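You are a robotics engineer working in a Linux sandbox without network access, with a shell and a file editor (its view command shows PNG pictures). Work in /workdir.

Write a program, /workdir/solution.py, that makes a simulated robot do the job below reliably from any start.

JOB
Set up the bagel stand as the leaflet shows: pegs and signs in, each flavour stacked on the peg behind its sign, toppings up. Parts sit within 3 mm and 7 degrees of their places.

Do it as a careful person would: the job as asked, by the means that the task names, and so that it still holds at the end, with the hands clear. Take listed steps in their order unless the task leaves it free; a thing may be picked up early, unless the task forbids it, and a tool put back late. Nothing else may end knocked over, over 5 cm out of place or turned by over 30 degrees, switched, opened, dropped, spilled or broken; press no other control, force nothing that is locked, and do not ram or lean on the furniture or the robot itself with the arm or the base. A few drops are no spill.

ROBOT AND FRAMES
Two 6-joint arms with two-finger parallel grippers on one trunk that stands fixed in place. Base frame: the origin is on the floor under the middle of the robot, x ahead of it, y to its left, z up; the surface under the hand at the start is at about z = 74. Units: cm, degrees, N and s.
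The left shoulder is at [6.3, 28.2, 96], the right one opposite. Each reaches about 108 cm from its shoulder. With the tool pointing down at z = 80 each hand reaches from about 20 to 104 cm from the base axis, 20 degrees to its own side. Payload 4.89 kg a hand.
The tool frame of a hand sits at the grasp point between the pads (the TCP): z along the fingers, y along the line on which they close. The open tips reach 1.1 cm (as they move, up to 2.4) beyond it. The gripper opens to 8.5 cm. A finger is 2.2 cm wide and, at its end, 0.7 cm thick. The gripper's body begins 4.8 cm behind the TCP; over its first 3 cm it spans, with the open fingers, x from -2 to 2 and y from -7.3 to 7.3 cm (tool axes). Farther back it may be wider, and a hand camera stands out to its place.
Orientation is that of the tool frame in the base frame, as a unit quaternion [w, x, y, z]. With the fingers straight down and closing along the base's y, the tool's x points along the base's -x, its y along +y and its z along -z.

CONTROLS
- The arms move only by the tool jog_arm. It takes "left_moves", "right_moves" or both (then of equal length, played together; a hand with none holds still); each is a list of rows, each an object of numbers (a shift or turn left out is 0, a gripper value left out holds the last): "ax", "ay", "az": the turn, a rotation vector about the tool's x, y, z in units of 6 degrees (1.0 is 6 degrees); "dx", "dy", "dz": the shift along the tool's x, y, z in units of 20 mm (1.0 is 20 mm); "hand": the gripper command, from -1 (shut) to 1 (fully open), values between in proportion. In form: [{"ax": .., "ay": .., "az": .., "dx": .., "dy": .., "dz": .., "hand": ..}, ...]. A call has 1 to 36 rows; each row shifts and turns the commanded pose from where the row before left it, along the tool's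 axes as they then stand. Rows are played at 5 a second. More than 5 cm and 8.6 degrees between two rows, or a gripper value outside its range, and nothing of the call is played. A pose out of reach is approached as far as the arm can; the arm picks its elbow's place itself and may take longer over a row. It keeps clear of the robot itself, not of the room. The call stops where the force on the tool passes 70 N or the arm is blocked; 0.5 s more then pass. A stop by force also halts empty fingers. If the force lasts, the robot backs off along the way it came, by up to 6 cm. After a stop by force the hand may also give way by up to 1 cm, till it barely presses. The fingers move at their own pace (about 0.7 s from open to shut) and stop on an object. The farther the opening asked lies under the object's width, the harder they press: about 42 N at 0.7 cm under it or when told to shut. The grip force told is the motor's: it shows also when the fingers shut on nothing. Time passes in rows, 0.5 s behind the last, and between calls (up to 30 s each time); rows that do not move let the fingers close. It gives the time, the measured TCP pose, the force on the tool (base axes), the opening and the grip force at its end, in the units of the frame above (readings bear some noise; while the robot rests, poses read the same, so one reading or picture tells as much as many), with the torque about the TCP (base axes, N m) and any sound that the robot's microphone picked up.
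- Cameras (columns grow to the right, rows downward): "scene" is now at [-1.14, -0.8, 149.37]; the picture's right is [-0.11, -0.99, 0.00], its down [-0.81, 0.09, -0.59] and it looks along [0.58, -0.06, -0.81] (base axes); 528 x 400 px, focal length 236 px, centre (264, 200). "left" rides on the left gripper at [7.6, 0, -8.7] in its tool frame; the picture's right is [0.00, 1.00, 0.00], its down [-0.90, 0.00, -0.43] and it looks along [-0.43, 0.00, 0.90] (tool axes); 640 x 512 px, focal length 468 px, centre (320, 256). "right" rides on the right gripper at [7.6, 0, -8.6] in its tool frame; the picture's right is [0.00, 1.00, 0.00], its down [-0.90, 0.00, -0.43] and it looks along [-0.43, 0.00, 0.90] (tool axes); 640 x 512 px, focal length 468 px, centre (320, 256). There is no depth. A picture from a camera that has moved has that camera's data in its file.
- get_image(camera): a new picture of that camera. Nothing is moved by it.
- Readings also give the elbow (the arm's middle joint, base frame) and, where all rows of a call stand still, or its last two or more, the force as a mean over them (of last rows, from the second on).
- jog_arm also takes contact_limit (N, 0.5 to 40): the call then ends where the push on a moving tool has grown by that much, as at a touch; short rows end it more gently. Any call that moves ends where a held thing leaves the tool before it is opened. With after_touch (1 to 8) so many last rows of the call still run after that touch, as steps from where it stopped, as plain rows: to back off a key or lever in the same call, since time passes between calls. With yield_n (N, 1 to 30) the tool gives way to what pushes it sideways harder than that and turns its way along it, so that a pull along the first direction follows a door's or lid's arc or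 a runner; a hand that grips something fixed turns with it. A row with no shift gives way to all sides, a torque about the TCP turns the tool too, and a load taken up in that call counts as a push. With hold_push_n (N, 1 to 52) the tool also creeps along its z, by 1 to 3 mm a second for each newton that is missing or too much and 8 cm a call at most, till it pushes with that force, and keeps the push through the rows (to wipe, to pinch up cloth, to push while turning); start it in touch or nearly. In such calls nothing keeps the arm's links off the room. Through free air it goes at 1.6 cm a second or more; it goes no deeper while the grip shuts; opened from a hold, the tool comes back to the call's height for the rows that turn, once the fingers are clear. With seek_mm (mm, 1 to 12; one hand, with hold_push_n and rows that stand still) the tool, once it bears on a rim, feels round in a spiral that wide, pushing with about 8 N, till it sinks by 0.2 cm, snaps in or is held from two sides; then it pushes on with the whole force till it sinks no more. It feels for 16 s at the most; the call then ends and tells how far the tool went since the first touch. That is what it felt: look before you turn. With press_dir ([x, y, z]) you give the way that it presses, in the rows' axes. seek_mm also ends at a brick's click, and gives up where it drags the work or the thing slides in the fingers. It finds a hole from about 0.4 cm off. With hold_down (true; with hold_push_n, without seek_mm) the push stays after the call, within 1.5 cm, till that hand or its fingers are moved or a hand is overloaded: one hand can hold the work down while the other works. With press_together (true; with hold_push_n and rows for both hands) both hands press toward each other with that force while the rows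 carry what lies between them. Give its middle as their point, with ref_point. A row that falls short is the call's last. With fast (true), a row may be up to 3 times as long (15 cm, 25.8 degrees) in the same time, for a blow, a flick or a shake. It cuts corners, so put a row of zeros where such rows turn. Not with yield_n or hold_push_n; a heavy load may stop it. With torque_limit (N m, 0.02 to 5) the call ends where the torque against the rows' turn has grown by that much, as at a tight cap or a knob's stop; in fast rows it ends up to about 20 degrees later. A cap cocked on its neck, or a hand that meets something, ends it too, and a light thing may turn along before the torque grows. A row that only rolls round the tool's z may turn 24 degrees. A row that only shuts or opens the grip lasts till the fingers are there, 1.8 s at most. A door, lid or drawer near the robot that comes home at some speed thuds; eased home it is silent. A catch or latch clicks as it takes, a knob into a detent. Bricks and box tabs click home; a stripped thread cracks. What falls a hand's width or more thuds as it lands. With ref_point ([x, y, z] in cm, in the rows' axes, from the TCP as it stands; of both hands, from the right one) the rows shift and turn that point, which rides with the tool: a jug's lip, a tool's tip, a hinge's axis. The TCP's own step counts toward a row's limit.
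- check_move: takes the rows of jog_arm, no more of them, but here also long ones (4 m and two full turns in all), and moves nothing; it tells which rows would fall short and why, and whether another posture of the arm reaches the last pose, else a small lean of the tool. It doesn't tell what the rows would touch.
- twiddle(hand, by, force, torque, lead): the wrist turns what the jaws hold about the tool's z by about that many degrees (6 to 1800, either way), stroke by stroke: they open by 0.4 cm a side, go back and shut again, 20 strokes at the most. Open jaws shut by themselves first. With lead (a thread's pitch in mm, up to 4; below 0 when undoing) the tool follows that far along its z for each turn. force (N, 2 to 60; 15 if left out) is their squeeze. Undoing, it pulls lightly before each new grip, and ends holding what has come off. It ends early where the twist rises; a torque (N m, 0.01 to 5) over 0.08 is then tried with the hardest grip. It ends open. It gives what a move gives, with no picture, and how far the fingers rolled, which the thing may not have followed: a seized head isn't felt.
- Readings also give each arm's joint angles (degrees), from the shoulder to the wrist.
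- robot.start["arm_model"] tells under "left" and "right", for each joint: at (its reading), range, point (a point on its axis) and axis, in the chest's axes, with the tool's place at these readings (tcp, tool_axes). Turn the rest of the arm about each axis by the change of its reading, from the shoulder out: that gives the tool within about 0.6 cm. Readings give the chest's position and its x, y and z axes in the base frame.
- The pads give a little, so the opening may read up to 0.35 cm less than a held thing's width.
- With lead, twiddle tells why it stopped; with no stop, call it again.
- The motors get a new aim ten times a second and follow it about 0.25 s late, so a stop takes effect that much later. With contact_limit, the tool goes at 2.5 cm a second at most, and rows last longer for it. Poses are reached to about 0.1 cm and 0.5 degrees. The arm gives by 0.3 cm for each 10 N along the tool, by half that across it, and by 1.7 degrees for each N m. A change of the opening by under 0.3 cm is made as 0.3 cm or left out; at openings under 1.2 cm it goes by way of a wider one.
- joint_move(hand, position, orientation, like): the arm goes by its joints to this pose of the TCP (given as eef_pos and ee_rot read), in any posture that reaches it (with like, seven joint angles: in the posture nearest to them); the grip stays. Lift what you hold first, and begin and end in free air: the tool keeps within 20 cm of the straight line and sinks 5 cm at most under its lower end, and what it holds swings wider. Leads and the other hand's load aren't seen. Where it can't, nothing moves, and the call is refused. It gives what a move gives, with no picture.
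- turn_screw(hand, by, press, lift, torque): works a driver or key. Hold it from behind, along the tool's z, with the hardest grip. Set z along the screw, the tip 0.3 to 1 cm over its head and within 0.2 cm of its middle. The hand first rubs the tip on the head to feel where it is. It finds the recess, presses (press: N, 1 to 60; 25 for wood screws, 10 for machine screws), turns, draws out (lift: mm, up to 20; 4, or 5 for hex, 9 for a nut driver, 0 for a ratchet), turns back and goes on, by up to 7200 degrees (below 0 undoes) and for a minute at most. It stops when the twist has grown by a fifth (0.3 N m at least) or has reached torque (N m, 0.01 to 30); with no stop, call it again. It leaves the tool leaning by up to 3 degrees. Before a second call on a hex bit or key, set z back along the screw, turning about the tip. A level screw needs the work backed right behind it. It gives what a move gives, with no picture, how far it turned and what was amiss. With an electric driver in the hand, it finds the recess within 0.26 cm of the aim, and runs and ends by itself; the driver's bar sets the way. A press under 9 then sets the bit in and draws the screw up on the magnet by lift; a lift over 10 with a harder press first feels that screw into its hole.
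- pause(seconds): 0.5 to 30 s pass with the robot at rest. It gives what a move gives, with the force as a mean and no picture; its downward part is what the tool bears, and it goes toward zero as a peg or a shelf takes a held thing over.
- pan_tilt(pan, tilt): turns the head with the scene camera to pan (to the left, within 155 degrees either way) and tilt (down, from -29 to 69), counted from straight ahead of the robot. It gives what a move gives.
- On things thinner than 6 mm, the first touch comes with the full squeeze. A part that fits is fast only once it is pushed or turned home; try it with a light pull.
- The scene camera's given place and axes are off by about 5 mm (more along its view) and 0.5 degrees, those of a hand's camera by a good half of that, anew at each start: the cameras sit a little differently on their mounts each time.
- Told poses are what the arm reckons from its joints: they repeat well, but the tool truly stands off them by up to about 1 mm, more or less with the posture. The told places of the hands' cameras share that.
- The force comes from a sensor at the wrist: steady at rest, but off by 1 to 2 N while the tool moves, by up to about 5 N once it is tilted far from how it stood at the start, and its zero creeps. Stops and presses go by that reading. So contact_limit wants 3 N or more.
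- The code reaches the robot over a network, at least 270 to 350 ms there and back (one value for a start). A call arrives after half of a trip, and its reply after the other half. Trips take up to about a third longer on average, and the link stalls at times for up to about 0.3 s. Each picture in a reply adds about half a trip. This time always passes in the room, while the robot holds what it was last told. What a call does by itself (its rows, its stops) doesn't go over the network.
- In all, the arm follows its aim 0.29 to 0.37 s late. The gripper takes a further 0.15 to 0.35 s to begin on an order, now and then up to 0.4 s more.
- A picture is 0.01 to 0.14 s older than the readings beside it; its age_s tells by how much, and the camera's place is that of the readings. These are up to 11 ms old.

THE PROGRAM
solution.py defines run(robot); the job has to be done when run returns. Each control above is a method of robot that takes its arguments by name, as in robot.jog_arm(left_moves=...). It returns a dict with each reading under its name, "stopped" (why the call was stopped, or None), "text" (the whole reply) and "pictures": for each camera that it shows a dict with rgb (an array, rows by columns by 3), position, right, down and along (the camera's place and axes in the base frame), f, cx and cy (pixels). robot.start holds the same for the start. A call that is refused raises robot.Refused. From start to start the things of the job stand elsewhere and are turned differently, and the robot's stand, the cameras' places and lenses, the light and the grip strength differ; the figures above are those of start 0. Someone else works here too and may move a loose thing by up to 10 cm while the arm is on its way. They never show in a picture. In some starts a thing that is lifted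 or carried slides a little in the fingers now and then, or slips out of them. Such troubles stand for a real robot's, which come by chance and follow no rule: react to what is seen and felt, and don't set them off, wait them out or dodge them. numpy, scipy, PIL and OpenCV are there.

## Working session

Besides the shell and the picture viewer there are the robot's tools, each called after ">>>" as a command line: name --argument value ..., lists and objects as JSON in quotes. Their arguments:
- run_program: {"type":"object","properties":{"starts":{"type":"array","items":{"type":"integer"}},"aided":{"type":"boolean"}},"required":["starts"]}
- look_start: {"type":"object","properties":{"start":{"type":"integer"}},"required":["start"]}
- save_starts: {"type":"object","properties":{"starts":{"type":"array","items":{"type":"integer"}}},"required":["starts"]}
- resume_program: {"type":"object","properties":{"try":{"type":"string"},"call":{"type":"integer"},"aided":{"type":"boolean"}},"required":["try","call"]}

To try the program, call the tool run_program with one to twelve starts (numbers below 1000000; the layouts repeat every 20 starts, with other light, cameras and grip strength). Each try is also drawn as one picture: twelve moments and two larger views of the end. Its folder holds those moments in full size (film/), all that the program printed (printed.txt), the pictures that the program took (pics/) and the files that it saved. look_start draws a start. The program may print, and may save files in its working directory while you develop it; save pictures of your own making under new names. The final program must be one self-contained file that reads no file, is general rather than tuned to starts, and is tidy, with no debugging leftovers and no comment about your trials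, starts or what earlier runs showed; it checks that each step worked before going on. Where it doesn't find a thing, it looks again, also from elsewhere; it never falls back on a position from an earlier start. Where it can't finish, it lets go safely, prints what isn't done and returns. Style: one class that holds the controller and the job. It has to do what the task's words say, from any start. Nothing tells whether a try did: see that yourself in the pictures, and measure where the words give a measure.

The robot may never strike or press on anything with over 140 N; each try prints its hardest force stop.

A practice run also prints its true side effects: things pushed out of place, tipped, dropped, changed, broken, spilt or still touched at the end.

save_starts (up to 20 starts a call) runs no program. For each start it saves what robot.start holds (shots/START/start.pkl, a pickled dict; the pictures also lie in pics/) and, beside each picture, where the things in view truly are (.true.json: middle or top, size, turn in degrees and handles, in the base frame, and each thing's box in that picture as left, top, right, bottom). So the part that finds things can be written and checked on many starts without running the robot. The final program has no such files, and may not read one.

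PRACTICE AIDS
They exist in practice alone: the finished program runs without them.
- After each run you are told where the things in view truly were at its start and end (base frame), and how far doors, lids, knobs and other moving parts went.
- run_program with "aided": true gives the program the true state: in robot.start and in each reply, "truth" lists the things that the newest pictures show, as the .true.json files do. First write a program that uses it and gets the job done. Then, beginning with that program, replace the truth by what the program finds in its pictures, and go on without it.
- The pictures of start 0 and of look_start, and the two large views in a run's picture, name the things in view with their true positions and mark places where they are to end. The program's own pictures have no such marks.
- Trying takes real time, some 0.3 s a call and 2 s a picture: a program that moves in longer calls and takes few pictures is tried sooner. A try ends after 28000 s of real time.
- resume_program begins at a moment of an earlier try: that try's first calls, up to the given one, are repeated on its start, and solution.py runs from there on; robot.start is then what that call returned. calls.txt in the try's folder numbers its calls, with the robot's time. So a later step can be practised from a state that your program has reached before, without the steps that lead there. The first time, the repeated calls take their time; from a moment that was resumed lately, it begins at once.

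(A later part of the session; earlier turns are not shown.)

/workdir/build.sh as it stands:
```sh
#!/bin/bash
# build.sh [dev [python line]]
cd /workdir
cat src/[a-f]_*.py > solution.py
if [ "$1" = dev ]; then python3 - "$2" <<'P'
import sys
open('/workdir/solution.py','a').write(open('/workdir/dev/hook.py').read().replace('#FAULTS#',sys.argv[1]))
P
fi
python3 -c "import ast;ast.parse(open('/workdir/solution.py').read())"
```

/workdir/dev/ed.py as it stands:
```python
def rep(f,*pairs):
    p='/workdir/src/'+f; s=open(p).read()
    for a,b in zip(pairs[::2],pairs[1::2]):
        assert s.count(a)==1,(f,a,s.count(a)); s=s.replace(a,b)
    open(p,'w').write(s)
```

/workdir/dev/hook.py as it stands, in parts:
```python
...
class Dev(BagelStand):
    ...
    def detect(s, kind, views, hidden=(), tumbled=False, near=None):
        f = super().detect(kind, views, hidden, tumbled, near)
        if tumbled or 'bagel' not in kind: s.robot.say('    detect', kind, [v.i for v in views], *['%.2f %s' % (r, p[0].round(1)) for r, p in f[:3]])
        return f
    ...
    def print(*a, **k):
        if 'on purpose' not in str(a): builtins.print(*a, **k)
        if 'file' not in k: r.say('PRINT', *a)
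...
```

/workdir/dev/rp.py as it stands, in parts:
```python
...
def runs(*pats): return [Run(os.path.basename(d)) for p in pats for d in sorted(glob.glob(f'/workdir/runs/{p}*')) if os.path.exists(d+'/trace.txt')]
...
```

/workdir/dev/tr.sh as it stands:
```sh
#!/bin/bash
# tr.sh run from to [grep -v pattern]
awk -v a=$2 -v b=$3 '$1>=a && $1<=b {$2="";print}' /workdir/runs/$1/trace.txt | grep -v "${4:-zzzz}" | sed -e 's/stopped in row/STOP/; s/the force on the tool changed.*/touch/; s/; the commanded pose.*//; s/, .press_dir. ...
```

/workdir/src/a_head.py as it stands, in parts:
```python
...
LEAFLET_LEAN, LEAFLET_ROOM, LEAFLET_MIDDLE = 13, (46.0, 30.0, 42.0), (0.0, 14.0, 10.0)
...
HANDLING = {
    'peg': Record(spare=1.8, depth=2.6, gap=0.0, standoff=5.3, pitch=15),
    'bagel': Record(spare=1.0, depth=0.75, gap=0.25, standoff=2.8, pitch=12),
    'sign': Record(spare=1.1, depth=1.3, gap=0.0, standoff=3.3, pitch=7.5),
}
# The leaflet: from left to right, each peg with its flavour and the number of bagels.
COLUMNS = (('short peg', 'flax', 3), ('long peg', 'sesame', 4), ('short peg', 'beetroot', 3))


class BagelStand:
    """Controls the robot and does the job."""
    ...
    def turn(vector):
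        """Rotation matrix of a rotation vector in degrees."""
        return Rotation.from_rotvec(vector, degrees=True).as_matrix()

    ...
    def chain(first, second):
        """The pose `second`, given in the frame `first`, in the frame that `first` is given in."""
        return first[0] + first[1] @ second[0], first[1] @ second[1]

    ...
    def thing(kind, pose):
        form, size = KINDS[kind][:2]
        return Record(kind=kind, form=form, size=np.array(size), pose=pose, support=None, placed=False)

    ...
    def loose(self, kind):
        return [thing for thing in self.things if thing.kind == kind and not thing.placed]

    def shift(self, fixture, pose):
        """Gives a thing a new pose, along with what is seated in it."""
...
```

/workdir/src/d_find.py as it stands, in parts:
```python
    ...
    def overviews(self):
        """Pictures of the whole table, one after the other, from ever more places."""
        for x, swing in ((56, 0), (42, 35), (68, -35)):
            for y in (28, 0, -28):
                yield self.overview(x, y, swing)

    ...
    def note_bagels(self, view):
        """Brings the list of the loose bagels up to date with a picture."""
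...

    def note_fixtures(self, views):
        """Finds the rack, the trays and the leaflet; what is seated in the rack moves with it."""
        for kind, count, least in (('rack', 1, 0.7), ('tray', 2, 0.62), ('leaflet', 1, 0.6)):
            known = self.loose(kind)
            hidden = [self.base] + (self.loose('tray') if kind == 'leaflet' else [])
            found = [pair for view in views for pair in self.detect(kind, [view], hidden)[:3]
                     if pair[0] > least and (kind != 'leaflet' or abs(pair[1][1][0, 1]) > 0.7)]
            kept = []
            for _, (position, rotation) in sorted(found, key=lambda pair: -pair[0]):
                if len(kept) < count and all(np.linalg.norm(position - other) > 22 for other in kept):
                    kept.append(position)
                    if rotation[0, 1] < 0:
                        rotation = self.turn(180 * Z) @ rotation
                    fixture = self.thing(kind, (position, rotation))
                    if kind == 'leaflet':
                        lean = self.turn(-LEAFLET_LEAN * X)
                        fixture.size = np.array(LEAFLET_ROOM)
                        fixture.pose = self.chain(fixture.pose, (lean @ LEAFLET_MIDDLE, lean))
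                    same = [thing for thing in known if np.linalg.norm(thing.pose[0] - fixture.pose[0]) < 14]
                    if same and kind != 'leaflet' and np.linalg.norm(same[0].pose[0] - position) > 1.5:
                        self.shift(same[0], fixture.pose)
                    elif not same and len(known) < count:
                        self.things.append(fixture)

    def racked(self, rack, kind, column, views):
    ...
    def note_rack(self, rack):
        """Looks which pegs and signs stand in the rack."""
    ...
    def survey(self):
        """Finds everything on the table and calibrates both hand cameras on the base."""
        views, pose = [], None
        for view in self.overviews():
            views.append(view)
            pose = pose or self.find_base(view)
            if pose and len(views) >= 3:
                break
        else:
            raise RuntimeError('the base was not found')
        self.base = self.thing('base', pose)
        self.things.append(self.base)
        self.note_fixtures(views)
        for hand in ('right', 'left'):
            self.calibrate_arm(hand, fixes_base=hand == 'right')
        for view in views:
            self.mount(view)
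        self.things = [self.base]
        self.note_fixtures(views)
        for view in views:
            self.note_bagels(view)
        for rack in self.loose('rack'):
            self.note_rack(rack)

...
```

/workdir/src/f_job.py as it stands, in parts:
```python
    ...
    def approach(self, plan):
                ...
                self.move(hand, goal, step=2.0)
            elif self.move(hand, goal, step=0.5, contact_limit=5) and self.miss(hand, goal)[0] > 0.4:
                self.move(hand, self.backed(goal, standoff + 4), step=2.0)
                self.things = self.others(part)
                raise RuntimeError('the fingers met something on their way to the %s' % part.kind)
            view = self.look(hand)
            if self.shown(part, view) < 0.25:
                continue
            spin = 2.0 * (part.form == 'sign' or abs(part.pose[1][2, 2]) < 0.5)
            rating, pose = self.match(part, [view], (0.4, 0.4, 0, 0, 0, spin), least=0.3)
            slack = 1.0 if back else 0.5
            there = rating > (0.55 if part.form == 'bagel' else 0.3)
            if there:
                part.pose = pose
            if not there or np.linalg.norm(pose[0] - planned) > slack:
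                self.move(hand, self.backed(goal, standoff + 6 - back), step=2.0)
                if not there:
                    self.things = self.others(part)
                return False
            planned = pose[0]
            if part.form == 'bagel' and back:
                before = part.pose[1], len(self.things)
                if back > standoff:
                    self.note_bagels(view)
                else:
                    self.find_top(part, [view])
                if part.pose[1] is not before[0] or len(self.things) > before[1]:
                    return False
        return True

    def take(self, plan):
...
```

```bash
cd /workdir; W=175 dev/tr.sh 030_start1 207 262 "view<\|detect\|rack\|w 8.53" | head -70; cd dev;  D=1 python3 rp.py 0.6 030_start1:58,59,60,61,66,67,68,239,240,241,247,248
```

```text
207  match flax bagel inspect 0.65 moved [-0.03 0.03 0.08] [-5.5 2.2 -1.3] err [0.17 0.05 0.08] tilt 90
207  match flax bagel inspect 0.71 moved [ 0.02 -0.03 -0.08] [ 5.4 -2.2 1.5] err [ 0.19 0.02 -0.01] tilt 90
207  top flax bagel p93 0.014 seen 1.00 halves 12 17 z [-0.36 -0.93 -0.07]
207  inspect flax bagel [59.17 5.05 81.56] -> (array([59.99, 6.02, 76.59]), array([ 0.97, 0.22, -0.07]), 'err [ 0.19 0.02 -0.01] tilt 90')
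207  ATTEMPT flax bagel [-8.8 2. 4.3]
208  plan left 8.02 seat [ 59.43 5.54 77.51 25.52 -29.43 0. -106.19] [ 55.06 -3.65 80.19 -53.55 -27.05 0. -63.2 ]
209  jog l 26 [55.14 1.93 84.21] w 6.64 0.1 F [0.1 0.8 1.2]
210  look 62 left approach
210  match flax bagel approach 0.69 moved [ 0.07 0.01 -0. ] [ 0. -0. 0.4] err [ 0.26 0.03 -0.01] tilt 90
211  jog l 4 [58.08 4.37 79.56] w 6.64 0.0 F [-0.1 0.5 0.6]
212  look 63 left approach
212  match flax bagel approach 0.70 moved [0.13 0.07 0. ] [-0. 0. -1.1] err [ 0.39 0.1 -0.01] tilt 90
212  top flax bagel p93 0.022 seen 1.00 halves 12 25 z [-0.37 -0.93 -0.07]
213  jog l 6 [59.47 5.66 77.37] w 6.64 0.1 F [-0.3 0.7 0.7] {'contact_limit': 5}
214  look 64 left approach
214  match flax bagel approach 0.39 moved [-0.12 0.07 -0. ] [-0. 0. 0.7] err [ 0.27 0.17 -0.01] tilt 90
215  jog l 5 [55.26 2.01 84.27] w 6.64 0.1 F [0.3 0.5 0.4]
225  match flax bagel inspect 0.58 moved [-0.01 0.02 0.01] [-4.7 1.8 -0.9] err [0.17 0.04 0.08] tilt 90
225  match flax bagel inspect 0.68 moved [ 0.01 -0.02 -0.02] [ 4.7 -1.8 1.5] err [0.18 0.01 0.06] tilt 90
225  match flax bagel level 0.69 moved [-0. 0.03 -0. ] [-0. 0. -1.2] err [0.17 0.04 0.2 ] tilt 90
225  top flax bagel p93 0.082 seen 1.00 halves 64 77 z [-0.37 -0.93 0. ]
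225  inspect flax bagel [60.01 5.95 75.68] -> (array([59.97, 6.04, 76.8 ]), array([1., 0., 0.]), 'err [0.17 0.04 0.2 ] tilt 90')
225  ATTEMPT flax bagel [-8.8 2. 4.3]
226  plan left 11.50 seat [ 59.28 5.69 77.69 18.88 -36.85 0. -103.76] [ 54.95 -3.72 80.19 -49.68 -33.65 0. -55.89]
227  jog l 25 [53.93 3.09 84.15] w 6.64 0.0 F [-0.4 0.6 1. ]
228  look 70 left approach
228  match flax bagel approach 0.52 moved [0.04 0.12 0. ] [ 0. -0. 0.2] err [0.21 0.16 0.2 ] tilt 90
229  jog l 1 [53.94 3.08 84.17] w 6.64 0.0 F [-0.3 0.7 0.8]
239  match flax bagel inspect 0.62 moved [-0. 0.01 -0.02] [-4.1 1.6 -0.5] err [0.15 0.03 0.09] tilt 90
239  match flax bagel inspect 0.74 moved [ 0. -0.01 0.01] [ 4. -1.6 0.8] err [0.15 0.02 0.1 ] tilt 90
239  top flax bagel p93 0.015 seen 1.00 halves 14 18 z [-0.36 -0.93 -0.01] FLIPPED
239  inspect flax bagel [60.14 6. 74.96] -> (array([59.95, 6.02, 76.7 ]), array([ 0.89, 0.46, -0.01]), 'err [0.15 0.02 0.1 ] tilt 90')
239  ATTEMPT flax bagel [-8.8 2. 4.3]
240  plan left 14.24 seat [ 59.4 5.59 77.65 22.55 -28.3 0. -106.06] [ 54.98 -3.69 80.19 -51.03 -31.56 0. -58.27]
241  jog l 29 [55.22 2.35 84.64] w 6.64 0.1 F [-0.2 0.4 0.8]
242  look 76 left approach
242  match flax bagel approach 0.66 moved [ 0.12 0.06 -0. ] [ 0. -0. 1.] err [0.27 0.07 0.1 ] tilt 90
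243  jog l 4 [58.1 4.55 79.81] w 6.64 0.1 F [-0.2 0.5 0.8]
244  look 77 left approach
244  match flax bagel approach 0.68 moved [ 0.08 -0.11 0. ] [-0. 0. -0.7] err [ 0.34 -0.03 0.1 ] tilt 90
244  top flax bagel p93 0.021 seen 1.00 halves 10 25 z [-0.36 -0.93 -0.01]
245  jog l 6 [59.54 5.55 77.53] w 6.64 0.0 F [0. 0.7 0.5] {'contact_limit': 5}
246  look 78 left approach
246  match flax bagel approach 0.42 moved [ 0.06 0.08 -0. ] [-0. 0. 0.4] err [0.4 0.05 0.1 ] tilt 90
247  jog l 5 [55.43 2.34 84.59] w 6.64 0.0 F [-0.1 0.9 -0.1]
257  match flax bagel inspect 0.61 moved [-0.02 0.02 -0.02] [-4.4 1.8 -1.4] err [0.14 0.04 0.08] tilt 90
257  match flax bagel inspect 0.68 moved [ 0. -0.02 0. ] [ 4.8 -2. 1.4] err [0.15 0.02 0.09] tilt 90
257  match flax bagel level 0.64 moved [ 0.02 0.02 -0. ] [-0. 0. -1.2] err [0.16 0.03 0.2 ] tilt 90
257  top flax bagel p93 0.014 seen 1.00 halves 13 17 z [-0.38 -0.92 0. ]
257  inspect flax bagel [60.61 5.79 75.72] -> (array([59.96, 6.03, 76.8 ]), array([-0., -1., 0.]), 'err [0.16 0.03 0.2 ] tilt 90')
257  ATTEMPT flax bagel [-8.8 2. 4.3]
258  plan left 4.77 ASIDE [ 59.37 6.14 77.82 -5.63 -30.02 0. 69.11] [ 49.7 13.96 76.7 -47.63 27.5 0. 60. ]
259  jog l 8 [54.87 6.97 85.28] w 6.64 0.1 F [-1.2 0. 0.5]
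260  look 84 left approach
260  match flax bagel approach 0.81 moved [-0.05 -0.04 -0. ] [ 0. -0. 0.9] err [ 0.12 -0.01 0.2 ] tilt 90
261  jog l 3 [57.81 6.38 80.15] w 6.64 0.0 F [-1.4 0.4 0.9]
262  look 85 left approach
262  match flax bagel approach 0.65 moved [-0.08 -0.04 -0. ] [ 0. -0. 0.5] err [ 0.04 -0.06 0.2 ] tilt 90
262  top flax bagel p93 0.112 seen 1.00 halves 89 89 z [-0.36 -0.93 -0. ]
```

View /workdir/view/s.png

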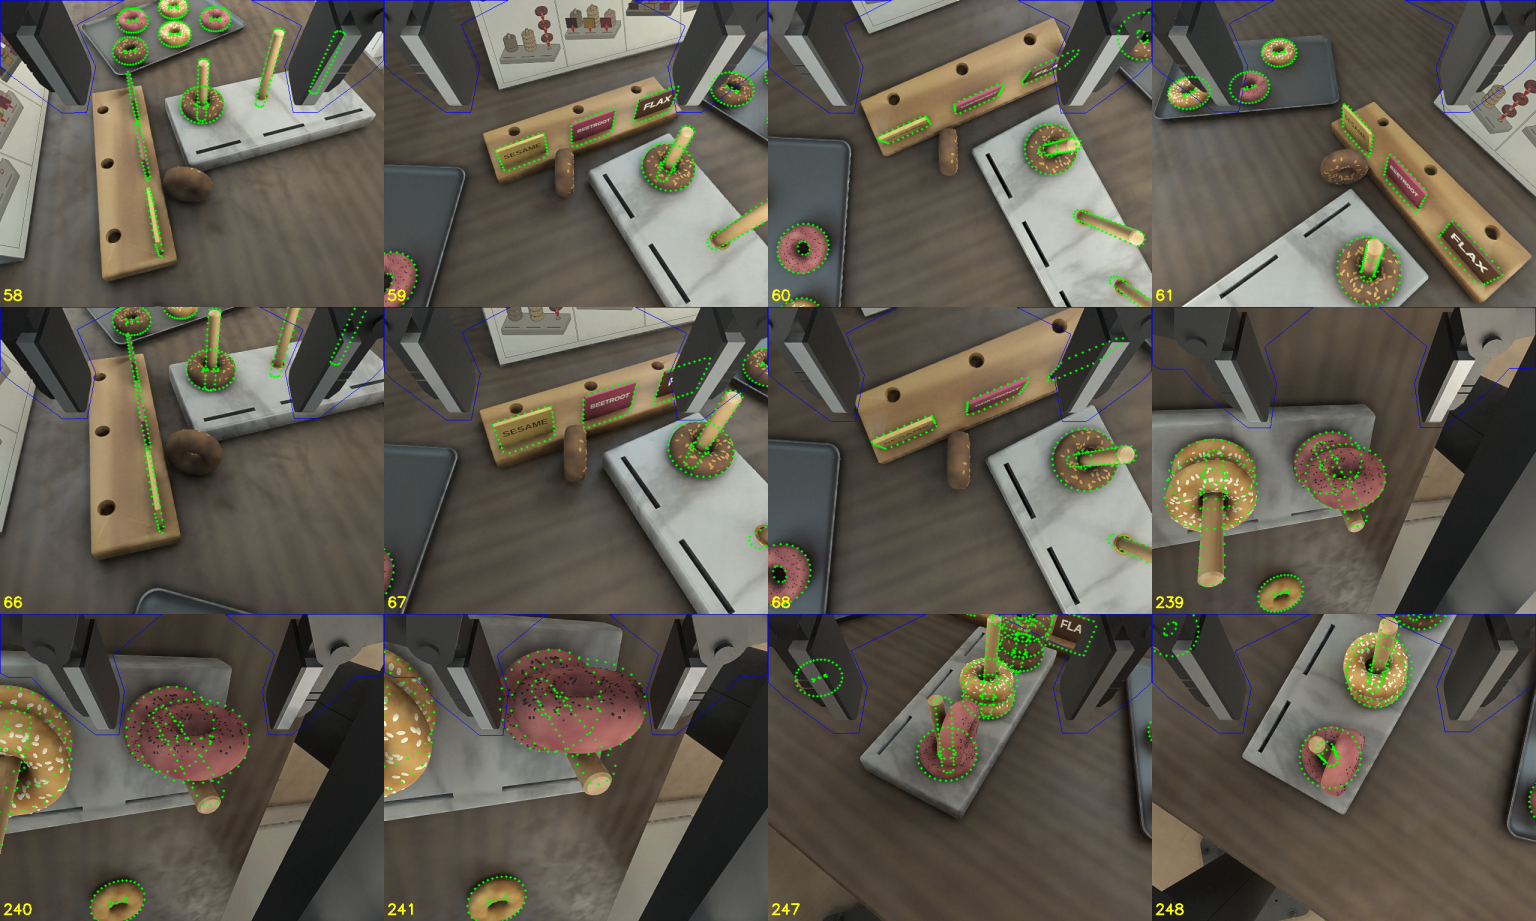

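```bash
cd /workdir; for d in runs/02[4-9]* runs/030* runs/01[6-9]*; do [ -f $d/trace.txt ] && { n=$(basename $d); l=$(grep "thing leaflet" $d/trace.txt | head -1 | awk '{$1=$2=$3=$4="";print}'); r=$(grep "thing rack" $d/trace.txt | head -1| awk '{$1=$2=$3=$4="";print}'); echo "$n L $l R $r"; }; done | sort -t_ -k2,2 -u | cut -c1-150; echo; grep -h "detect leaflet" runs/02[4-9]*/trace.txt runs/030*/trace.txt | sed 's/\[/ /g; s/\]/ /g' | awk '$6>0.56 {printf "%s x%.0f y%.0f\n",$6,$7,$8}' | sort | awk '{printf "%s | ", $0} END{print ""}' | cut -c1-6000
```

```text
029_start0 L     [95.82 -1.54 82.59] -84.5 R     [63.75 -4.76 74.9 ] -85.9
016_start1 L     [ 83.2 -11.01 90. ] -92.8 R     [66.39 0.73 74.9 ] -89.9
017_start1 L     [ 83.2 -11.1 90. ] -92.9 R     [66.41 0.34 74.9 ] -89.7
030_start1 L     [ 93.03 -11.54 82.59] -92.4 R     [66.43 0.36 74.9 ] -89.8
016_start10 L     [91.15 -3.98 90. ] -100.1 R     [71.81 3.83 74.9 ] -98.0
028_start11 L     [90.8 -9.61 90. ] -91.5 R     [ 63.45 -11.86 74.9 ] -94.8
027_start11 L     [90.88 -9.57 90. ] -91.5 R     [ 63.47 -11.81 74.9 ] -94.8
016_start13 L     [83.47 10.54 90. ] -95.3 R     [66.36 2.08 74.9 ] -82.7
029_start13 L     [93.33 9.63 82.59] -94.8 R     [66.36 2.09 74.9 ] -82.7
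018_start14 L     [ 92.68 -17.13 90. ] -82.9 R     [71.37 -7.2 74.9 ] -76.8
024_start14 L     [ 92.71 -17.05 90. ] -82.8 R     [71.4 -7.2 74.9] -76.8
018_start15 L     [84.59 -2.97 90. ] -87.8 R     [67.63 -3.67 74.9 ] -79.3
018_start16 L     [83.75 -5.18 90. ] -90.1 R     [58.96 -2.73 74.9 ] -103.5
024_start17 L     [88.98 13.41 90. ] -91.9 R     [66.99 2.07 74.9 ] -86.0
024_start18 L     [91.47 -4.29 90. ] -88.7 R     [77.68 -3.55 74.9 ] -88.8
026_start18 L     [91.47 -4.3 90. ] -88.9 R     [77.67 -3.54 74.9 ] -88.8 err [ 0.07 -0.14 -0. ] tilt 0
025_start18 L  R 
024_start19 L     [86.58 -2.65 90. ] -88.2 R     [64.7 -6.91 74.9 ] -93.3
027_start2 L     [83.77 -0.65 90. ] -89.0 R     [ 66.02 -12.47 74.9 ] -95.3
028_start3 L     [ 95.96 -16.43 90. ] -92.4 R     [76.03 -7.9 74.9 ] -110.5
027_start3 L     [ 96. -16.43 90. ] -92.4 R     [75.99 -7.93 74.9 ] -110.7
027_start6 L     [ 85.71 -12.21 90. ] -81.2 R     [66.85 -1.15 74.9 ] -78.7
028_start6 L     [ 85.79 -12.23 90. ] -81.2 R     [66.96 -1.14 74.9 ] -78.9
029_start6 L     [ 95.53 -10.69 82.59] -80.8 R     [66.92 -1.13 74.9 ] -78.9
017_start7 L     [87.63 -4.11 90. ] -89.9 R     [67.84 -7.49 74.9 ] -95.8
018_start7 L     [87.64 -4.26 90. ] -90.0 R     [67.83 -7.47 74.9 ] -95.7
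016_start7 L     [87.71 -6.34 90. ] -90.0 R     [67.82 -7.45 74.9 ] -95.6
030_start8 L  R     [82.18 -0.17 74.9 ] -100.6
028_start9 L     [ 92.19 -10.76 90. ] -84.3 R     [71.98 -8.03 74.9 ] -90.4

0.57 x12 y-3 | 0.57 x35 y56 | 0.57 x48 y12 | 0.57 x67 y-2 | 0.58 x14 y50 | 0.58 x27 y42 | 0.58 x33 y-56 | 0.58 x36 y-2 | 0.58 x69 y-18 | 0.58 x72 y-3 | 0.59 x13 y49 | 0.59 x15 y49 | 0.59 x26 y42 | 0.59 x48 y12 | 0.59 x66 y6 | 0.59 x85 y-14 | 0.60 x28 y-38 | 0.60 x29 y36 | 0.60 x38 y2 | 0.60 x62 y-14 | 0.60 x71 y-12 | 0.61 x15 y21 | 0.61 x27 y42 | 0.61 x28 y-39 | 0.61 x33 y-56 | 0.61 x33 y69 | 0.61 x34 y69 | 0.61 x38 y3 | 0.61 x70 y-33 | 0.61 x91 y-11 | 0.62 x13 y48 | 0.62 x25 y-27 | 0.62 x28 y-38 | 0.63 x27 y-27 | 0.63 x28 y32 | 0.63 x54 y-9 | 0.63 x71 y-9 | 0.63 x95 y-13 | 0.64 x110 y-41 | 0.64 x34 y69 | 0.65 x13 y48 | 0.65 x28 y-40 | 0.65 x71 y10 | 0.66 x11 y2 | 0.66 x13 y48 | 0.66 x13 y48 | 0.66 x28 y-40 | 0.67 x13 y48 | 0.67 x13 y49 | 0.67 x28 y-40 | 0.67 x69 y-9 | 0.67 x92 y-11 | 0.67 x92 y-11 | 0.67 x93 y-11 | 0.67 x93 y-11 | 0.67 x95 y-11 | 0.67 x96 y-11 | 0.67 x96 y-12 | 0.67 x97 y-10 | 0.67 x99 y-28 | 0.68 x13 y49 | 0.68 x23 y-53 | 0.68 x33 y68 | 0.68 x37 y25 | 0.68 x68 y-3 | 0.69 x13 y34 | 0.69 x68 y-16 | 0.71 x28 y-39 | 0.71 x69 y-9 | 0.72 x28 y-40 | 0.72 x68 y15 | 0.72 x77 y-14 | 0.72 x77 y6 | 0.72 x78 y0 | 0.72 x83 y15 | 0.74 x28 y-40 | 0.75 x68 y-2 | 0.76 x39 y60 | 0.76 x77 y-20 | 0.76 x77 y10 | 0.77 x66 y-33 | 0.77 x68 y-2 | 0.78 x121 y-30 | 0.78 x68 y-4 | 0.78 x69 y-9 | 0.80 x23 y63 | 0.80 x24 y17 | 0.81 x80 y-2 | 0.81 x80 y-2 | 0.81 x80 y-3 | 0.81 x87 y-20 | 0.82 x123 y3 | 0.82 x78 y13 | 0.82 x80 y-1 | 0.82 x81 y-0 | 0.83 x54 y65 | 0.83 x58 y65 | 0.83 x58 y66 | 0.83 x78 y-17 | 0.83 x78 y12 | 0.83 x78 y18 | 0.83 x80 y-13 | 0.83 x80 y-13 | 0.83 x80 y-5 | 0.83 x96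 y-11 | 0.84 x129 y-72 | 0.84 x47 y60 | 0.84 x78 y13 | 0.86 x20 y62 | 0.86 x97 y-20 | 0.87 x77 y-11 | 0.87 x85 y-3 | 0.87 x86 y-2 | 0.88 x42 y65 | 0.88 x62 y65 | 0.88 x78 y-3 | 0.88 x80 y-3 | 0.88 x81 y-0 | 0.89 x78 y-3 | 0.90 x53 y65 | 0.90 x53 y65 | 0.90 x55 y64 | 0.90 x59 y64 | 0.90 x60 y64 | 0.90 x77 y-11 | 0.90 x77 y9 | 0.90 x79 y-13 | 0.90 x79 y-13 | 0.90 x79 y-13 | 0.90 x79 y-7 | 0.90 x80 y-13 | 0.90 x85 y-7 | 0.90 x90 y-14 | 0.90 x96 y-2 | 0.90 x96 y-9 | 0.91 x85 y-3 | 0.91 x86 y-11 | 0.93 x84 y-7 | 0.93 x84 y-7 | 0.94 x77 y9 | 0.94 x77 y9 | 0.94 x81 y-1 | 0.95 x49 y60 | 0.95 x57 y64 | 0.95 x77 y-13 | 0.95 x80 y-15 | 0.95 x80 y-15 | 0.96 x77 y-13 | 0.96 x78 y11 | 0.96 x80 y-13 | 0.96 x80 y-15 | 0.96 x83 y14 | 0.96 x86 y-2 | 0.96 x86 y-3 | 0.96 x86 y-3 | 0.97 x77 y-12 | 0.97 x78 y11 | 0.97 x80 y-13 | 0.97 x80 y-13 | 0.97 x80 y-13 | 0.97 x85 y-7 | 0.97 x85 y-7 | 0.97 x86 y-2 | 0.97 x90 y-14 | 0.97 x90 y-14 | 0.97 x90 y-14 | 0.98 x49 y60 | 0.98 x49 y60 | 0.98 x77 y-3 | 0.98 x86 y-18 | 0.99 x77 y-1 | 0.99 x77 y-13 | 0.99 x80 y-13 | 0.99 x80 y-13 | 0.99 x80 y-13 | 0.99 x80 y-2 | 0.99 x86 y-4 | 0.99 x87 y-18 | 0.99 x87 y-22 | 0.99 x98 y-13 | 1.00 x48 y60 | 1.00 x48 y60 | 1.00 x49 y60 | 1.00 x59 y65 | 1.00 x59 y65 | 1.00 x61 y65 | 1.00 x63 y65 | 1.00 x77 y-11 | 1.00 x77 y-11 | 1.00 x77 y-11 | 1.00 x77 y-11 | 1.00 x77 y-11 | 1.00 x77 y-11 | 1.00 x77 y-11 | 1.00 x77 y-13 | 1.00 x78 y-1 | 1.00 x78 y-3 | 1.00 x79 y-7 | 1.00 x80 y-13 | 1.00 x80 y-13 | 1.00 x80 y-13 | 1.00 x80 y-13 | 1.00 x80 y-13 | 1.00 x80 y-13 | 1.00 x80 y-13 | 1.00 x80 y-13 | 1.00 x80 y-13 | 1.00 x80 y-13 | 1.00 x80 y-13 | 1.00 x80 y-13 | 1.00 x80 y-13 | 1.00 x80 y-13 | 1.00 x80 y-13 | 1.00 x80 y-13 | 1.00 x80 y-13 | 1.00 x80 y-13 | 1.00 x80 y-13 | 1.00 x80 y-13 | 1.00 x80 y-13 | 1.00 x80 y-13 | 1.00 x80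 y-13 | 1.00 x80 y-13 | 1.00 x80 y-13 | 1.00 x80 y-15 | 1.00 x80 y-15 | 1.00 x80 y-15 | 1.00 x80 y-3 | 1.00 x80 y-3 | 1.00 x80 y-3 | 1.00 x80 y-3 | 1.00 x80 y-3 | 1.00 x80 y-3 | 1.00 x80 y-5 | 1.00 x80 y-5 | 1.00 x80 y-5 | 1.00 x80 y-5 | 1.00 x80 y-5 | 1.00 x81 y-22 | 1.00 x81 y-3 | 1.00 x81 y-3 | 1.00 x83 y12 | 1.00 x83 y14 | 1.00 x85 y-10 | 1.00 x85 y-10 | 1.00 x85 y-14 | 1.00 x85 y-2 | 1.00 x85 y-9 | 1.00 x85 y-9 | 1.00 x85 y-9 | 1.00 x85 y-9 | 1.00 x85 y-9 | 1.00 x86 y-11 | 1.00 x86 y-12 | 1.00 x86 y-12 | 1.00 x86 y-12 | 1.00 x86 y-12 | 1.00 x86 y-12 | 1.00 x86 y-12 | 1.00 x86 y-12 | 1.00 x86 y-12 | 1.00 x86 y-12 | 1.00 x86 y-12 | 1.00 x86 y-12 | 1.00 x86 y-12 | 1.00 x86 y-14 | 1.00 x86 y-2 | 1.00 x86 y-4 | 1.00 x86 y-4 | 1.00 x86 y-4 | 1.00 x86 y-8 | 1.00 x87 y-14 | 1.00 x90 y-14 | 1.00 x90 y-14 | 1.00 x90 y-14 | 1.00 x90 y-14 | 1.00 x90 y-14 | 1.00 x90 y-14 | 1.00 x90 y-14 | 1.00 x90 y-16 | 1.00 x90 y-16 | 1.00 x90 y-17 | 1.00 x90 y-17 | 1.00 x91 y-8 | 1.00 x96 y-12 | 1.00 x96 y-13 | 1.00 x96 y-13 | 1.00 x96 y-2 | 1.00 x96 y-4 | 1.00 x96 y-4 | 1.00 x96 y-7 | 1.00 x96 y-7 | 1.00 x97 y-11 | 1.00 x97 y-11 | 1.00 x97 y-11 | 1.00 x97 y-11 | 1.00 x97 y-11 | 1.00 x97 y-11 | 1.00 x97 y-11 | 1.00 x97 y-12 | 1.00 x97 y-13 | 1.00 x97 y-13 | 1.00 x97 y-13 | 1.00 x97 y-13 | 1.00 x97 y-13 | 1.00 x97 y-13 | 1.00 x97 y-13 | 1.00 x97 y-13 | 1.00 x97 y-13 | 1.00 x97 y-14 | 1.00 x97 y-14 | 1.00 x97 y-18 | 
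```

```bash
cd /workdir/dev; cat > /tmp/e1.py <<'P'
from ed import rep
rep('f_job.py', """            spin = 2.0 * (part.form == 'sign' or abs(part.pose[1][2, 2]) < 0.5)
""", """            upright = abs(part.pose[1][2, 2])
            spin = 2.0 * (part.form == 'sign' or upright < 0.5)
""", "(0.55 if part.form == 'bagel' else 0.3)", "(0.55 if part.form == 'bagel' and upright > 0.9 else 0.3)")
rep('d_find.py', "((56, 0), (42, 35), (68, -35))", "((56, 0), (68, -35), (42, 35))",
"""        for kind, count, least in (('rack', 1, 0.7), ('tray', 2, 0.62), ('leaflet', 1, 0.6)):
            known = self.loose(kind)
            hidden = [self.base] + (self.loose('tray') if kind == 'leaflet' else [])
            found = [pair for view in views for pair in self.detect(kind, [view], hidden)[:3]
                     if pair[0] > least and (kind != 'leaflet' or abs(pair[1][1][0, 1]) > 0.7)]
            kept = []
            for _, (position, rotation) in sorted(found, key=lambda pair: -pair[0]):
                if len(kept) < count and all(np.linalg.norm(position - other) > 22 for other in kept):
                    kept.append(position)
                    if rotation[0, 1] < 0:
                        rotation = self.turn(180 * Z) @ rotation
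                    fixture = self.thing(kind, (position, rotation))
                    if kind == 'leaflet':
                        lean = self.turn(-LEAFLET_LEAN * X)
                        fixture.size = np.array(LEAFLET_ROOM)
                        fixture.pose = self.chain(fixture.pose, (lean @ LEAFLET_MIDDLE, lean))
                    same = [thing for thing in known if np.linalg.norm(thing.pose[0] - fixture.pose[0]) < 14]
                    if same and kind != 'leaflet' and np.linalg.norm(same[0].pose[0] - position) > 1.5:
                        self.shift(same[0], fixture.pose)
                    elif not same and len(known) < count:
                        self.things.append(fixture)
""", """        for kind, count, least in (('rack', 1, 0.7), ('tray', 2, 0.62)):
            known, kept = self.loose(kind), []
            for position, rotation in self.candidates(kind, views, [self.base], least):
                if len(kept) < count and all(np.linalg.norm(position - other) > 22 for other in kept):
                    kept.append(position)
                    same = [thing for thing in known if np.linalg.norm(thing.pose[0] - position) < 14]
                    if same and np.linalg.norm(same[0].pose[0] - position) > 1.5:
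                        self.shift(same[0], (position, rotation))
                    elif not same and len(self.loose(kind)) < count:
                        self.things.append(self.thing(kind, (position, rotation)))
        if not self.loose('leaflet'):
            self.note_leaflet(views)

    def note_leaflet(self, views):
        \"\"\"Finds the leaflet, which faces the robot from behind all other things.\"\"\"
        lean = self.turn(-LEAFLET_LEAN * X)
        for pose in self.candidates('leaflet', views, [self.base] + self.loose('tray'), 0.75):
            if pose[1][0, 1] > 0.7 and all((pose[0] - thing.pose[0]) @ pose[1][:, 1] > 0 for thing in self.things):
                leaflet = self.thing('leaflet', self.chain(pose, (lean @ LEAFLET_MIDDLE, lean)))
                leaflet.size = np.array(LEAFLET_ROOM)
                return self.things.append(leaflet)
""",
"""    def note_fixtures(self, views):
""", """    def candidates(self, kind, views, hidden, least):
        \"\"\"Poses, with y away from the robot, in which some pictures show a fixture; the best first.\"\"\"
        found = [pair for view in views for pair in self.detect(kind, [view], hidden)[:3] if pair[0] > least]
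        for _, (position, rotation) in sorted(found, key=lambda pair: -pair[0]):
            yield position, self.turn(180 * (rotation[0, 1] < 0) * Z) @ rotation

    def note_fixtures(self, views):
""",
"""        views, pose = [], None
        for view in self.overviews():
""", """        overviews, views, pose = self.overviews(), [], None
        for view in overviews:
""",
"""            self.note_bagels(view)
        for rack in self.loose('rack'):
            self.note_rack(rack)
""", """            self.note_bagels(view)
        while len(self.things) < FIXTURES + BAGELS and (view := next(overviews, None)):
            self.note_fixtures([view])
            self.note_bagels(view)
        for rack in self.loose('rack'):
            self.note_rack(rack)
""")
rep('a_head.py', """('short peg', 'beetroot', 3))
""", """('short peg', 'beetroot', 3))
BAGELS = sum(count for _, _, count in COLUMNS)
FIXTURES = 5  # the base, the rack, two trays and the leaflet
""")
P
PYTHONPATH=. python3 /tmp/e1.py; cd ..; ./build.sh; cd dev; python3 -V; cat > u25.py <<'P'
# replay the survey's fixture and bagel finding
from rp import *
done=set()
for R in runs(*sys.argv[1:]):
    if len(R.log)<14 or not R.log[0]['tag'].startswith('view<overview'): continue
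    k=[i for i,e in enumerate(R.log) if 'note_rack' in e['tag'] or 'approach' in e['tag']]
    if not k: continue
    V=[R.V(i,k[0]) for i in range(3)]; S=R.S; old=list(S.things); S.things=[S.base]; t0=time.time()
    S.note_fixtures(V)
    for v in V: S.note_bagels(v)
    print(R.name,len(S.things),[ (t.kind[:4],t.pose[0][:2].round().tolist()) for t in S.things if t.form not in HANDLING],'%.0fs'%(time.time()-t0),flush=True)
P
python3 u25.py 030 029 028 027 024 018 017
```

```text
Python 3.13.15
030_start1 15 [('base', [47.0, -3.0]), ('rack', [67.0, 0.0]), ('tray', [58.0, 30.0]), ('tray', [56.0, -28.0]), ('leaf', [93.0, -12.0])] 3s
030_start8 14 [('base', [55.0, 2.0]), ('rack', [82.0, -0.0]), ('tray', [73.0, 26.0]), ('tray', [63.0, -29.0])] 3s
029_start0 15 [('base', [49.0, -6.0]), ('rack', [64.0, -5.0]), ('tray', [47.0, 23.0]), ('tray', [57.0, -34.0]), ('leaf', [96.0, -1.0])] 3s
029_start13 15 [('base', [44.0, 4.0]), ('rack', [67.0, 2.0]), ('tray', [54.0, 27.0]), ('tray', [66.0, -29.0]), ('leaf', [93.0, 10.0])] 3s
029_start6 15 [('base', [52.0, -0.0]), ('rack', [67.0, -1.0]), ('tray', [55.0, -24.0]), ('tray', [63.0, 29.0]), ('leaf', [96.0, -11.0])] 2s
028_start11 15 [('base', [41.0, -10.0]), ('rack', [63.0, -12.0]), ('tray', [58.0, 18.0]), ('tray', [56.0, -37.0]), ('leaf', [101.0, -10.0])] 3s
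028_start3 15 [('base', [51.0, -2.0]), ('rack', [76.0, -8.0]), ('tray', [70.0, 24.0]), ('tray', [64.0, -34.0]), ('leaf', [106.0, -14.0])] 3s
028_start6 15 [('base', [52.0, -0.0]), ('rack', [67.0, -1.0]), ('tray', [55.0, -25.0]), ('tray', [63.0, 29.0]), ('leaf', [96.0, -11.0])] 3s
028_start9 15 [('base', [47.0, -6.0]), ('rack', [72.0, -8.0]), ('tray', [52.0, -32.0]), ('tray', [64.0, 24.0]), ('leaf', [102.0, -10.0])] 2s
027_start11 15 [('base', [41.0, -10.0]), ('rack', [63.0, -11.0]), ('tray', [58.0, 18.0]), ('tray', [57.0, -37.0]), ('leaf', [101.0, -10.0])] 3s
027_start2 15 [('base', [50.0, -10.0]), ('rack', [66.0, -12.0]), ('tray', [57.0, 19.0]), ('tray', [49.0, -39.0]), ('leaf', [94.0, -1.0])] 3s
027_start3 15 [('base', [51.0, -2.0]), ('rack', [76.0, -8.0]), ('tray', [70.0, 24.0]), ('tray', [64.0, -34.0]), ('leaf', [106.0, -14.0])] 3s
027_start6 15 [('base', [52.0, -0.0]), ('rack', [67.0, -1.0]), ('tray', [55.0, -25.0]), ('tray', [62.0, 29.0]), ('leaf', [95.0, -11.0])] 2s
024_start14 15 [('base', [50.0, -6.0]), ('rack', [71.0, -7.0]), ('tray', [72.0, 22.0]), ('tray', [61.0, -35.0]), ('leaf', [103.0, -16.0])] 2s
024_start17 15 [('base', [43.0, 1.0]), ('rack', [67.0, 2.0]), ('tray', [62.0, 26.0]), ('tray', [63.0, -28.0]), ('leaf', [99.0, 13.0])] 3s
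024_start18 15 [('base', [51.0, -8.0]), ('rack', [78.0, -3.0]), ('tray', [62.0, 25.0]), ('tray', [62.0, -30.0]), ('leaf', [101.0, -4.0])] 3s
024_start19 15 [('base', [49.0, -5.0]), ('rack', [65.0, -7.0]), ('tray', [63.0, 22.0]), ('tray', [61.0, -34.0]), ('leaf', [96.0, -2.0])] 3s
018_start14 15 [('base', [50.0, -6.0]), ('rack', [71.0, -7.0]), ('tray', [72.0, 22.0]), ('tray', [61.0, -35.0]), ('leaf', [102.0, -16.0])] 3s
018_start15 15 [('base', [43.0, 4.0]), ('rack', [68.0, -3.0]), ('tray', [57.0, 30.0]), ('tray', [54.0, -28.0]), ('leaf', [94.0, -3.0])] 2s
018_start16 15 [('base', [34.0, -6.0]), ('rack', [59.0, -3.0]), ('tray', [48.0, 23.0]), ('tray', [61.0, -30.0]), ('leaf', [94.0, -5.0])] 2s
018_start7 15 [('base', [45.0, -6.0]), ('rack', [68.0, -7.0]), ('tray', [58.0, -35.0]), ('tray', [50.0, 23.0]), ('leaf', [98.0, -4.0])] 3s
017_start1 15 [('base', [47.0, -3.0]), ('rack', [67.0, 1.0]), ('tray', [58.0, 30.0]), ('tray', [57.0, -28.0]), ('leaf', [93.0, -12.0])] 2s
017_start7 15 [('base', [45.0, -6.0]), ('rack', [68.0, -7.0]), ('tray', [58.0, -35.0]), ('tray', [50.0, 23.0]), ('leaf', [98.0, -4.0])] 3s
```

```bash
cd /workdir; ./build.sh dev "ONLY=lambda s:s.position[0]<-1 and 'sign' not in s.kind; DROP={'bagel':1}; POWER=0.12"
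```

```text
(no output)
```

>>> run_program --starts '[4,5,12]' --aided true

```text
start 4: the program ran to its end; ended at 748 s after 354 calls; force stops 0; side effects: none; picture: runs/031_start4/film.png
truly, at the start (base frame, cm): marble stand base middle [46.5, 0.8, 75.3], turned -3.0 degrees; short peg middle [73.7, 4.1, 79.2], turned -94.0 degrees; flax sign middle [68.7, -4.5, 76.9], turned -94.0 degrees; flax bagel middle [56.1, 24.1, 75.4], turned -103.0 degrees; flax bagel middle [45.1, 34.6, 75.4], turned -33.0 degrees; flax bagel middle [65.4, -23.6, 75.4], turned 68.0 degrees; long peg middle [73.1, -4.9, 80.2], turned -94.0 degrees; sesame sign middle [70.0, 13.4, 76.9], turned -94.0 degrees; sesame bagel middle [39.1, 27.9, 75.4], turned -78.0 degrees; sesame bagel middle [53.6, 32.8, 75.4], turned -8.0 degrees; sesame bagel middle [57.2, -26.4, 75.4], turned 93.0 degrees; sesame bagel middle [55.4, -35.2, 75.4], turned 163.0 degrees; short peg middle [74.3, 13.1, 79.2], turned -94.0 degrees; beetroot sign middle [69.3, 4.4, 76.9], turned -94.0 degrees; beetroot bagel middle [47.7, 26.1, 75.4], turned -53.0 degrees; beetroot bagel middle [48.9, -29.1, 75.4], turned 48.0 degrees
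truly, at the end (base frame, cm): marble stand base middle [46.5, 0.8, 75.3], turned -3.0 degrees; short peg middle [73.7, 4.1, 79.2], turned -94.0 degrees; flax sign middle [68.7, -4.5, 76.9], turned -94.0 degrees; flax bagel middle [37.8, 3.2, 79.6], turned -88.0 degrees; flax bagel middle [37.8, 3.1, 77.6], turned -132.0 degrees; flax bagel middle [37.9, 3.1, 81.6], turned 65.0 degrees; long peg middle [73.1, -4.9, 80.2], turned -94.0 degrees; sesame sign middle [70.0, 13.4, 76.9], turned -94.0 degrees; sesame bagel middle [39.1, 27.9, 75.4], turned -78.0 degrees; sesame bagel middle [53.6, 32.8, 75.4], turned -8.0 degrees; sesame bagel middle [57.2, -26.4, 75.4], turned 93.0 degrees; sesame bagel middle [55.4, -35.2, 75.4], turned 163.0 degrees; short peg middle [37.8, 3.2, 79.6], turned 80.0 degrees; beetroot sign middle [69.3, 4.4, 76.9], turned -94.0 degrees; beetroot bagel middle [47.7, 26.1, 75.4], turned -53.0 degrees; beetroot bagel middle [48.9, -29.1, 75.4], turned 48.0 degrees
short peg: the short peg slipped out
The bagel stand is set up.
clock 747 cpu 27 calls 354 pics 99 attempts 10 drops 3

start 5: the program ran to its end; ended at 428 s after 221 calls; force stops 0; side effects: none; picture: runs/031_start5/film.png
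truly, at the start (base frame, cm): marble stand base middle [51.7, -10.4, 75.3], turned -93.0 degrees; short peg middle [72.8, -8.2, 79.2], turned -78.0 degrees; flax sign middle [70.4, -17.9, 76.9], turned -78.0 degrees; flax bagel middle [72.0, 16.3, 75.4], turned -77.0 degrees; flax bagel middle [57.5, 21.1, 75.4], turned -7.0 degrees; flax bagel middle [60.6, -31.2, 75.4], turned 75.0 degrees; long peg middle [74.7, -17.0, 80.2], turned -78.0 degrees; sesame sign middle [66.7, -0.3, 76.9], turned -78.0 degrees; sesame bagel middle [55.0, 12.4, 75.4], turned -52.0 degrees; sesame bagel middle [65.9, 23.1, 75.4], turned 18.0 degrees; sesame bagel middle [52.8, -35.0, 75.4], turned 100.0 degrees; sesame bagel middle [52.1, -44.0, 75.4], turned 170.0 degrees; short peg middle [71.0, 0.6, 79.2], turned -78.0 degrees; beetroot sign middle [68.5, -9.1, 76.9], turned -78.0 degrees; beetroot bagel middle [63.5, 14.4, 75.4], turned -27.0 degrees; beetroot bagel middle [44.9, -38.7, 75.4], turned 55.0 degrees
truly, at the end (base frame, cm): marble stand base middle [51.7, -10.4, 75.3], turned -93.0 degrees; short peg middle [72.8, -8.2, 79.2], turned -78.0 degrees; flax sign middle [70.4, -17.9, 76.9], turned -78.0 degrees; flax bagel middle [53.9, -1.6, 79.6], turned -75.0 degrees; flax bagel middle [54.2, -1.7, 77.6], turned 2.0 degrees; flax bagel middle [54.1, -1.7, 81.6], turned 125.0 degrees; long peg middle [74.7, -17.0, 80.2], turned -78.0 degrees; sesame sign middle [66.7, -0.3, 76.9], turned -78.0 degrees; sesame bagel middle [55.0, 12.4, 75.4], turned -52.0 degrees; sesame bagel middle [65.9, 23.1, 75.4], turned 18.0 degrees; sesame bagel middle [52.8, -35.0, 75.4], turned 100.0 degrees; sesame bagel middle [52.1, -44.0, 75.4], turned 170.0 degrees; short peg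 middle [54.2, -1.7, 79.6], turned -82.0 degrees; beetroot sign middle [68.5, -9.1, 76.9], turned -78.0 degrees; beetroot bagel middle [63.5, 14.4, 75.4], turned -27.0 degrees; beetroot bagel middle [44.9, -38.7, 75.4], turned 55.0 degrees
The bagel stand is set up.
clock 428 cpu 15 calls 221 pics 65 attempts 7 drops 3

start 12: the program ran to its end; ended at 543 s after 255 calls; force stops 0; side effects: none; picture: runs/031_start12/film.png
truly, at the start (base frame, cm): marble stand base middle [50.2, -10.5, 75.3], turned 53.0 degrees; short peg middle [73.9, -11.0, 79.2], turned -86.0 degrees; flax sign middle [70.2, -20.4, 76.9], turned -86.0 degrees; flax bagel middle [70.9, 10.4, 75.4], turned -98.0 degrees; flax bagel middle [59.1, 20.2, 75.4], turned -28.0 degrees; flax bagel middle [61.1, -35.8, 75.4], turned 40.0 degrees; long peg middle [74.6, -20.0, 80.2], turned -86.0 degrees; sesame sign middle [68.8, -2.4, 76.9], turned -86.0 degrees; sesame bagel middle [53.7, 13.0, 75.4], turned -73.0 degrees; sesame bagel middle [67.7, 19.0, 75.4], turned -3.0 degrees; sesame bagel middle [52.5, -34.4, 75.4], turned 65.0 degrees; sesame bagel middle [46.8, -41.3, 75.4], turned 135.0 degrees; short peg middle [73.2, -2.1, 79.2], turned -86.0 degrees; beetroot sign middle [69.5, -11.4, 76.9], turned -86.0 degrees; beetroot bagel middle [62.3, 11.8, 75.4], turned -48.0 degrees; beetroot bagel middle [44.0, -32.8, 75.4], turned 20.0 degrees
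truly, at the end (base frame, cm): marble stand base middle [50.2, -10.5, 75.3], turned 53.0 degrees; short peg middle [73.9, -11.0, 79.2], turned -86.0 degrees; flax sign middle [70.2, -20.4, 76.9], turned -86.0 degrees; flax bagel middle [43.3, -16.3, 79.6], turned -125.0 degrees; flax bagel middle [43.3, -16.2, 77.6], turned -34.0 degrees; flax bagel middle [43.3, -16.3, 81.6], turned 48.0 degrees; long peg middle [74.6, -20.0, 80.2], turned -86.0 degrees; sesame sign middle [68.8, -2.4, 76.9], turned -86.0 degrees; sesame bagel middle [53.7, 13.0, 75.4], turned -73.0 degrees; sesame bagel middle [67.7, 19.0, 75.4], turned -3.0 degrees; sesame bagel middle [52.5, -34.4, 75.4], turned 65.0 degrees; sesame bagel middle [46.8, -41.3, 75.4], turned 135.0 degrees; short peg middle [43.3, -16.3, 79.6], turned -88.0 degrees; beetroot sign middle [69.5, -11.4, 76.9], turned -86.0 degrees; beetroot bagel middle [62.3, 11.8, 75.4], turned -48.0 degrees; beetroot bagel middle [44.0, -32.8, 75.4], turned 20.0 degrees
The bagel stand is set up.
clock 543 cpu 19 calls 255 pics 75 attempts 7 drops 3
```

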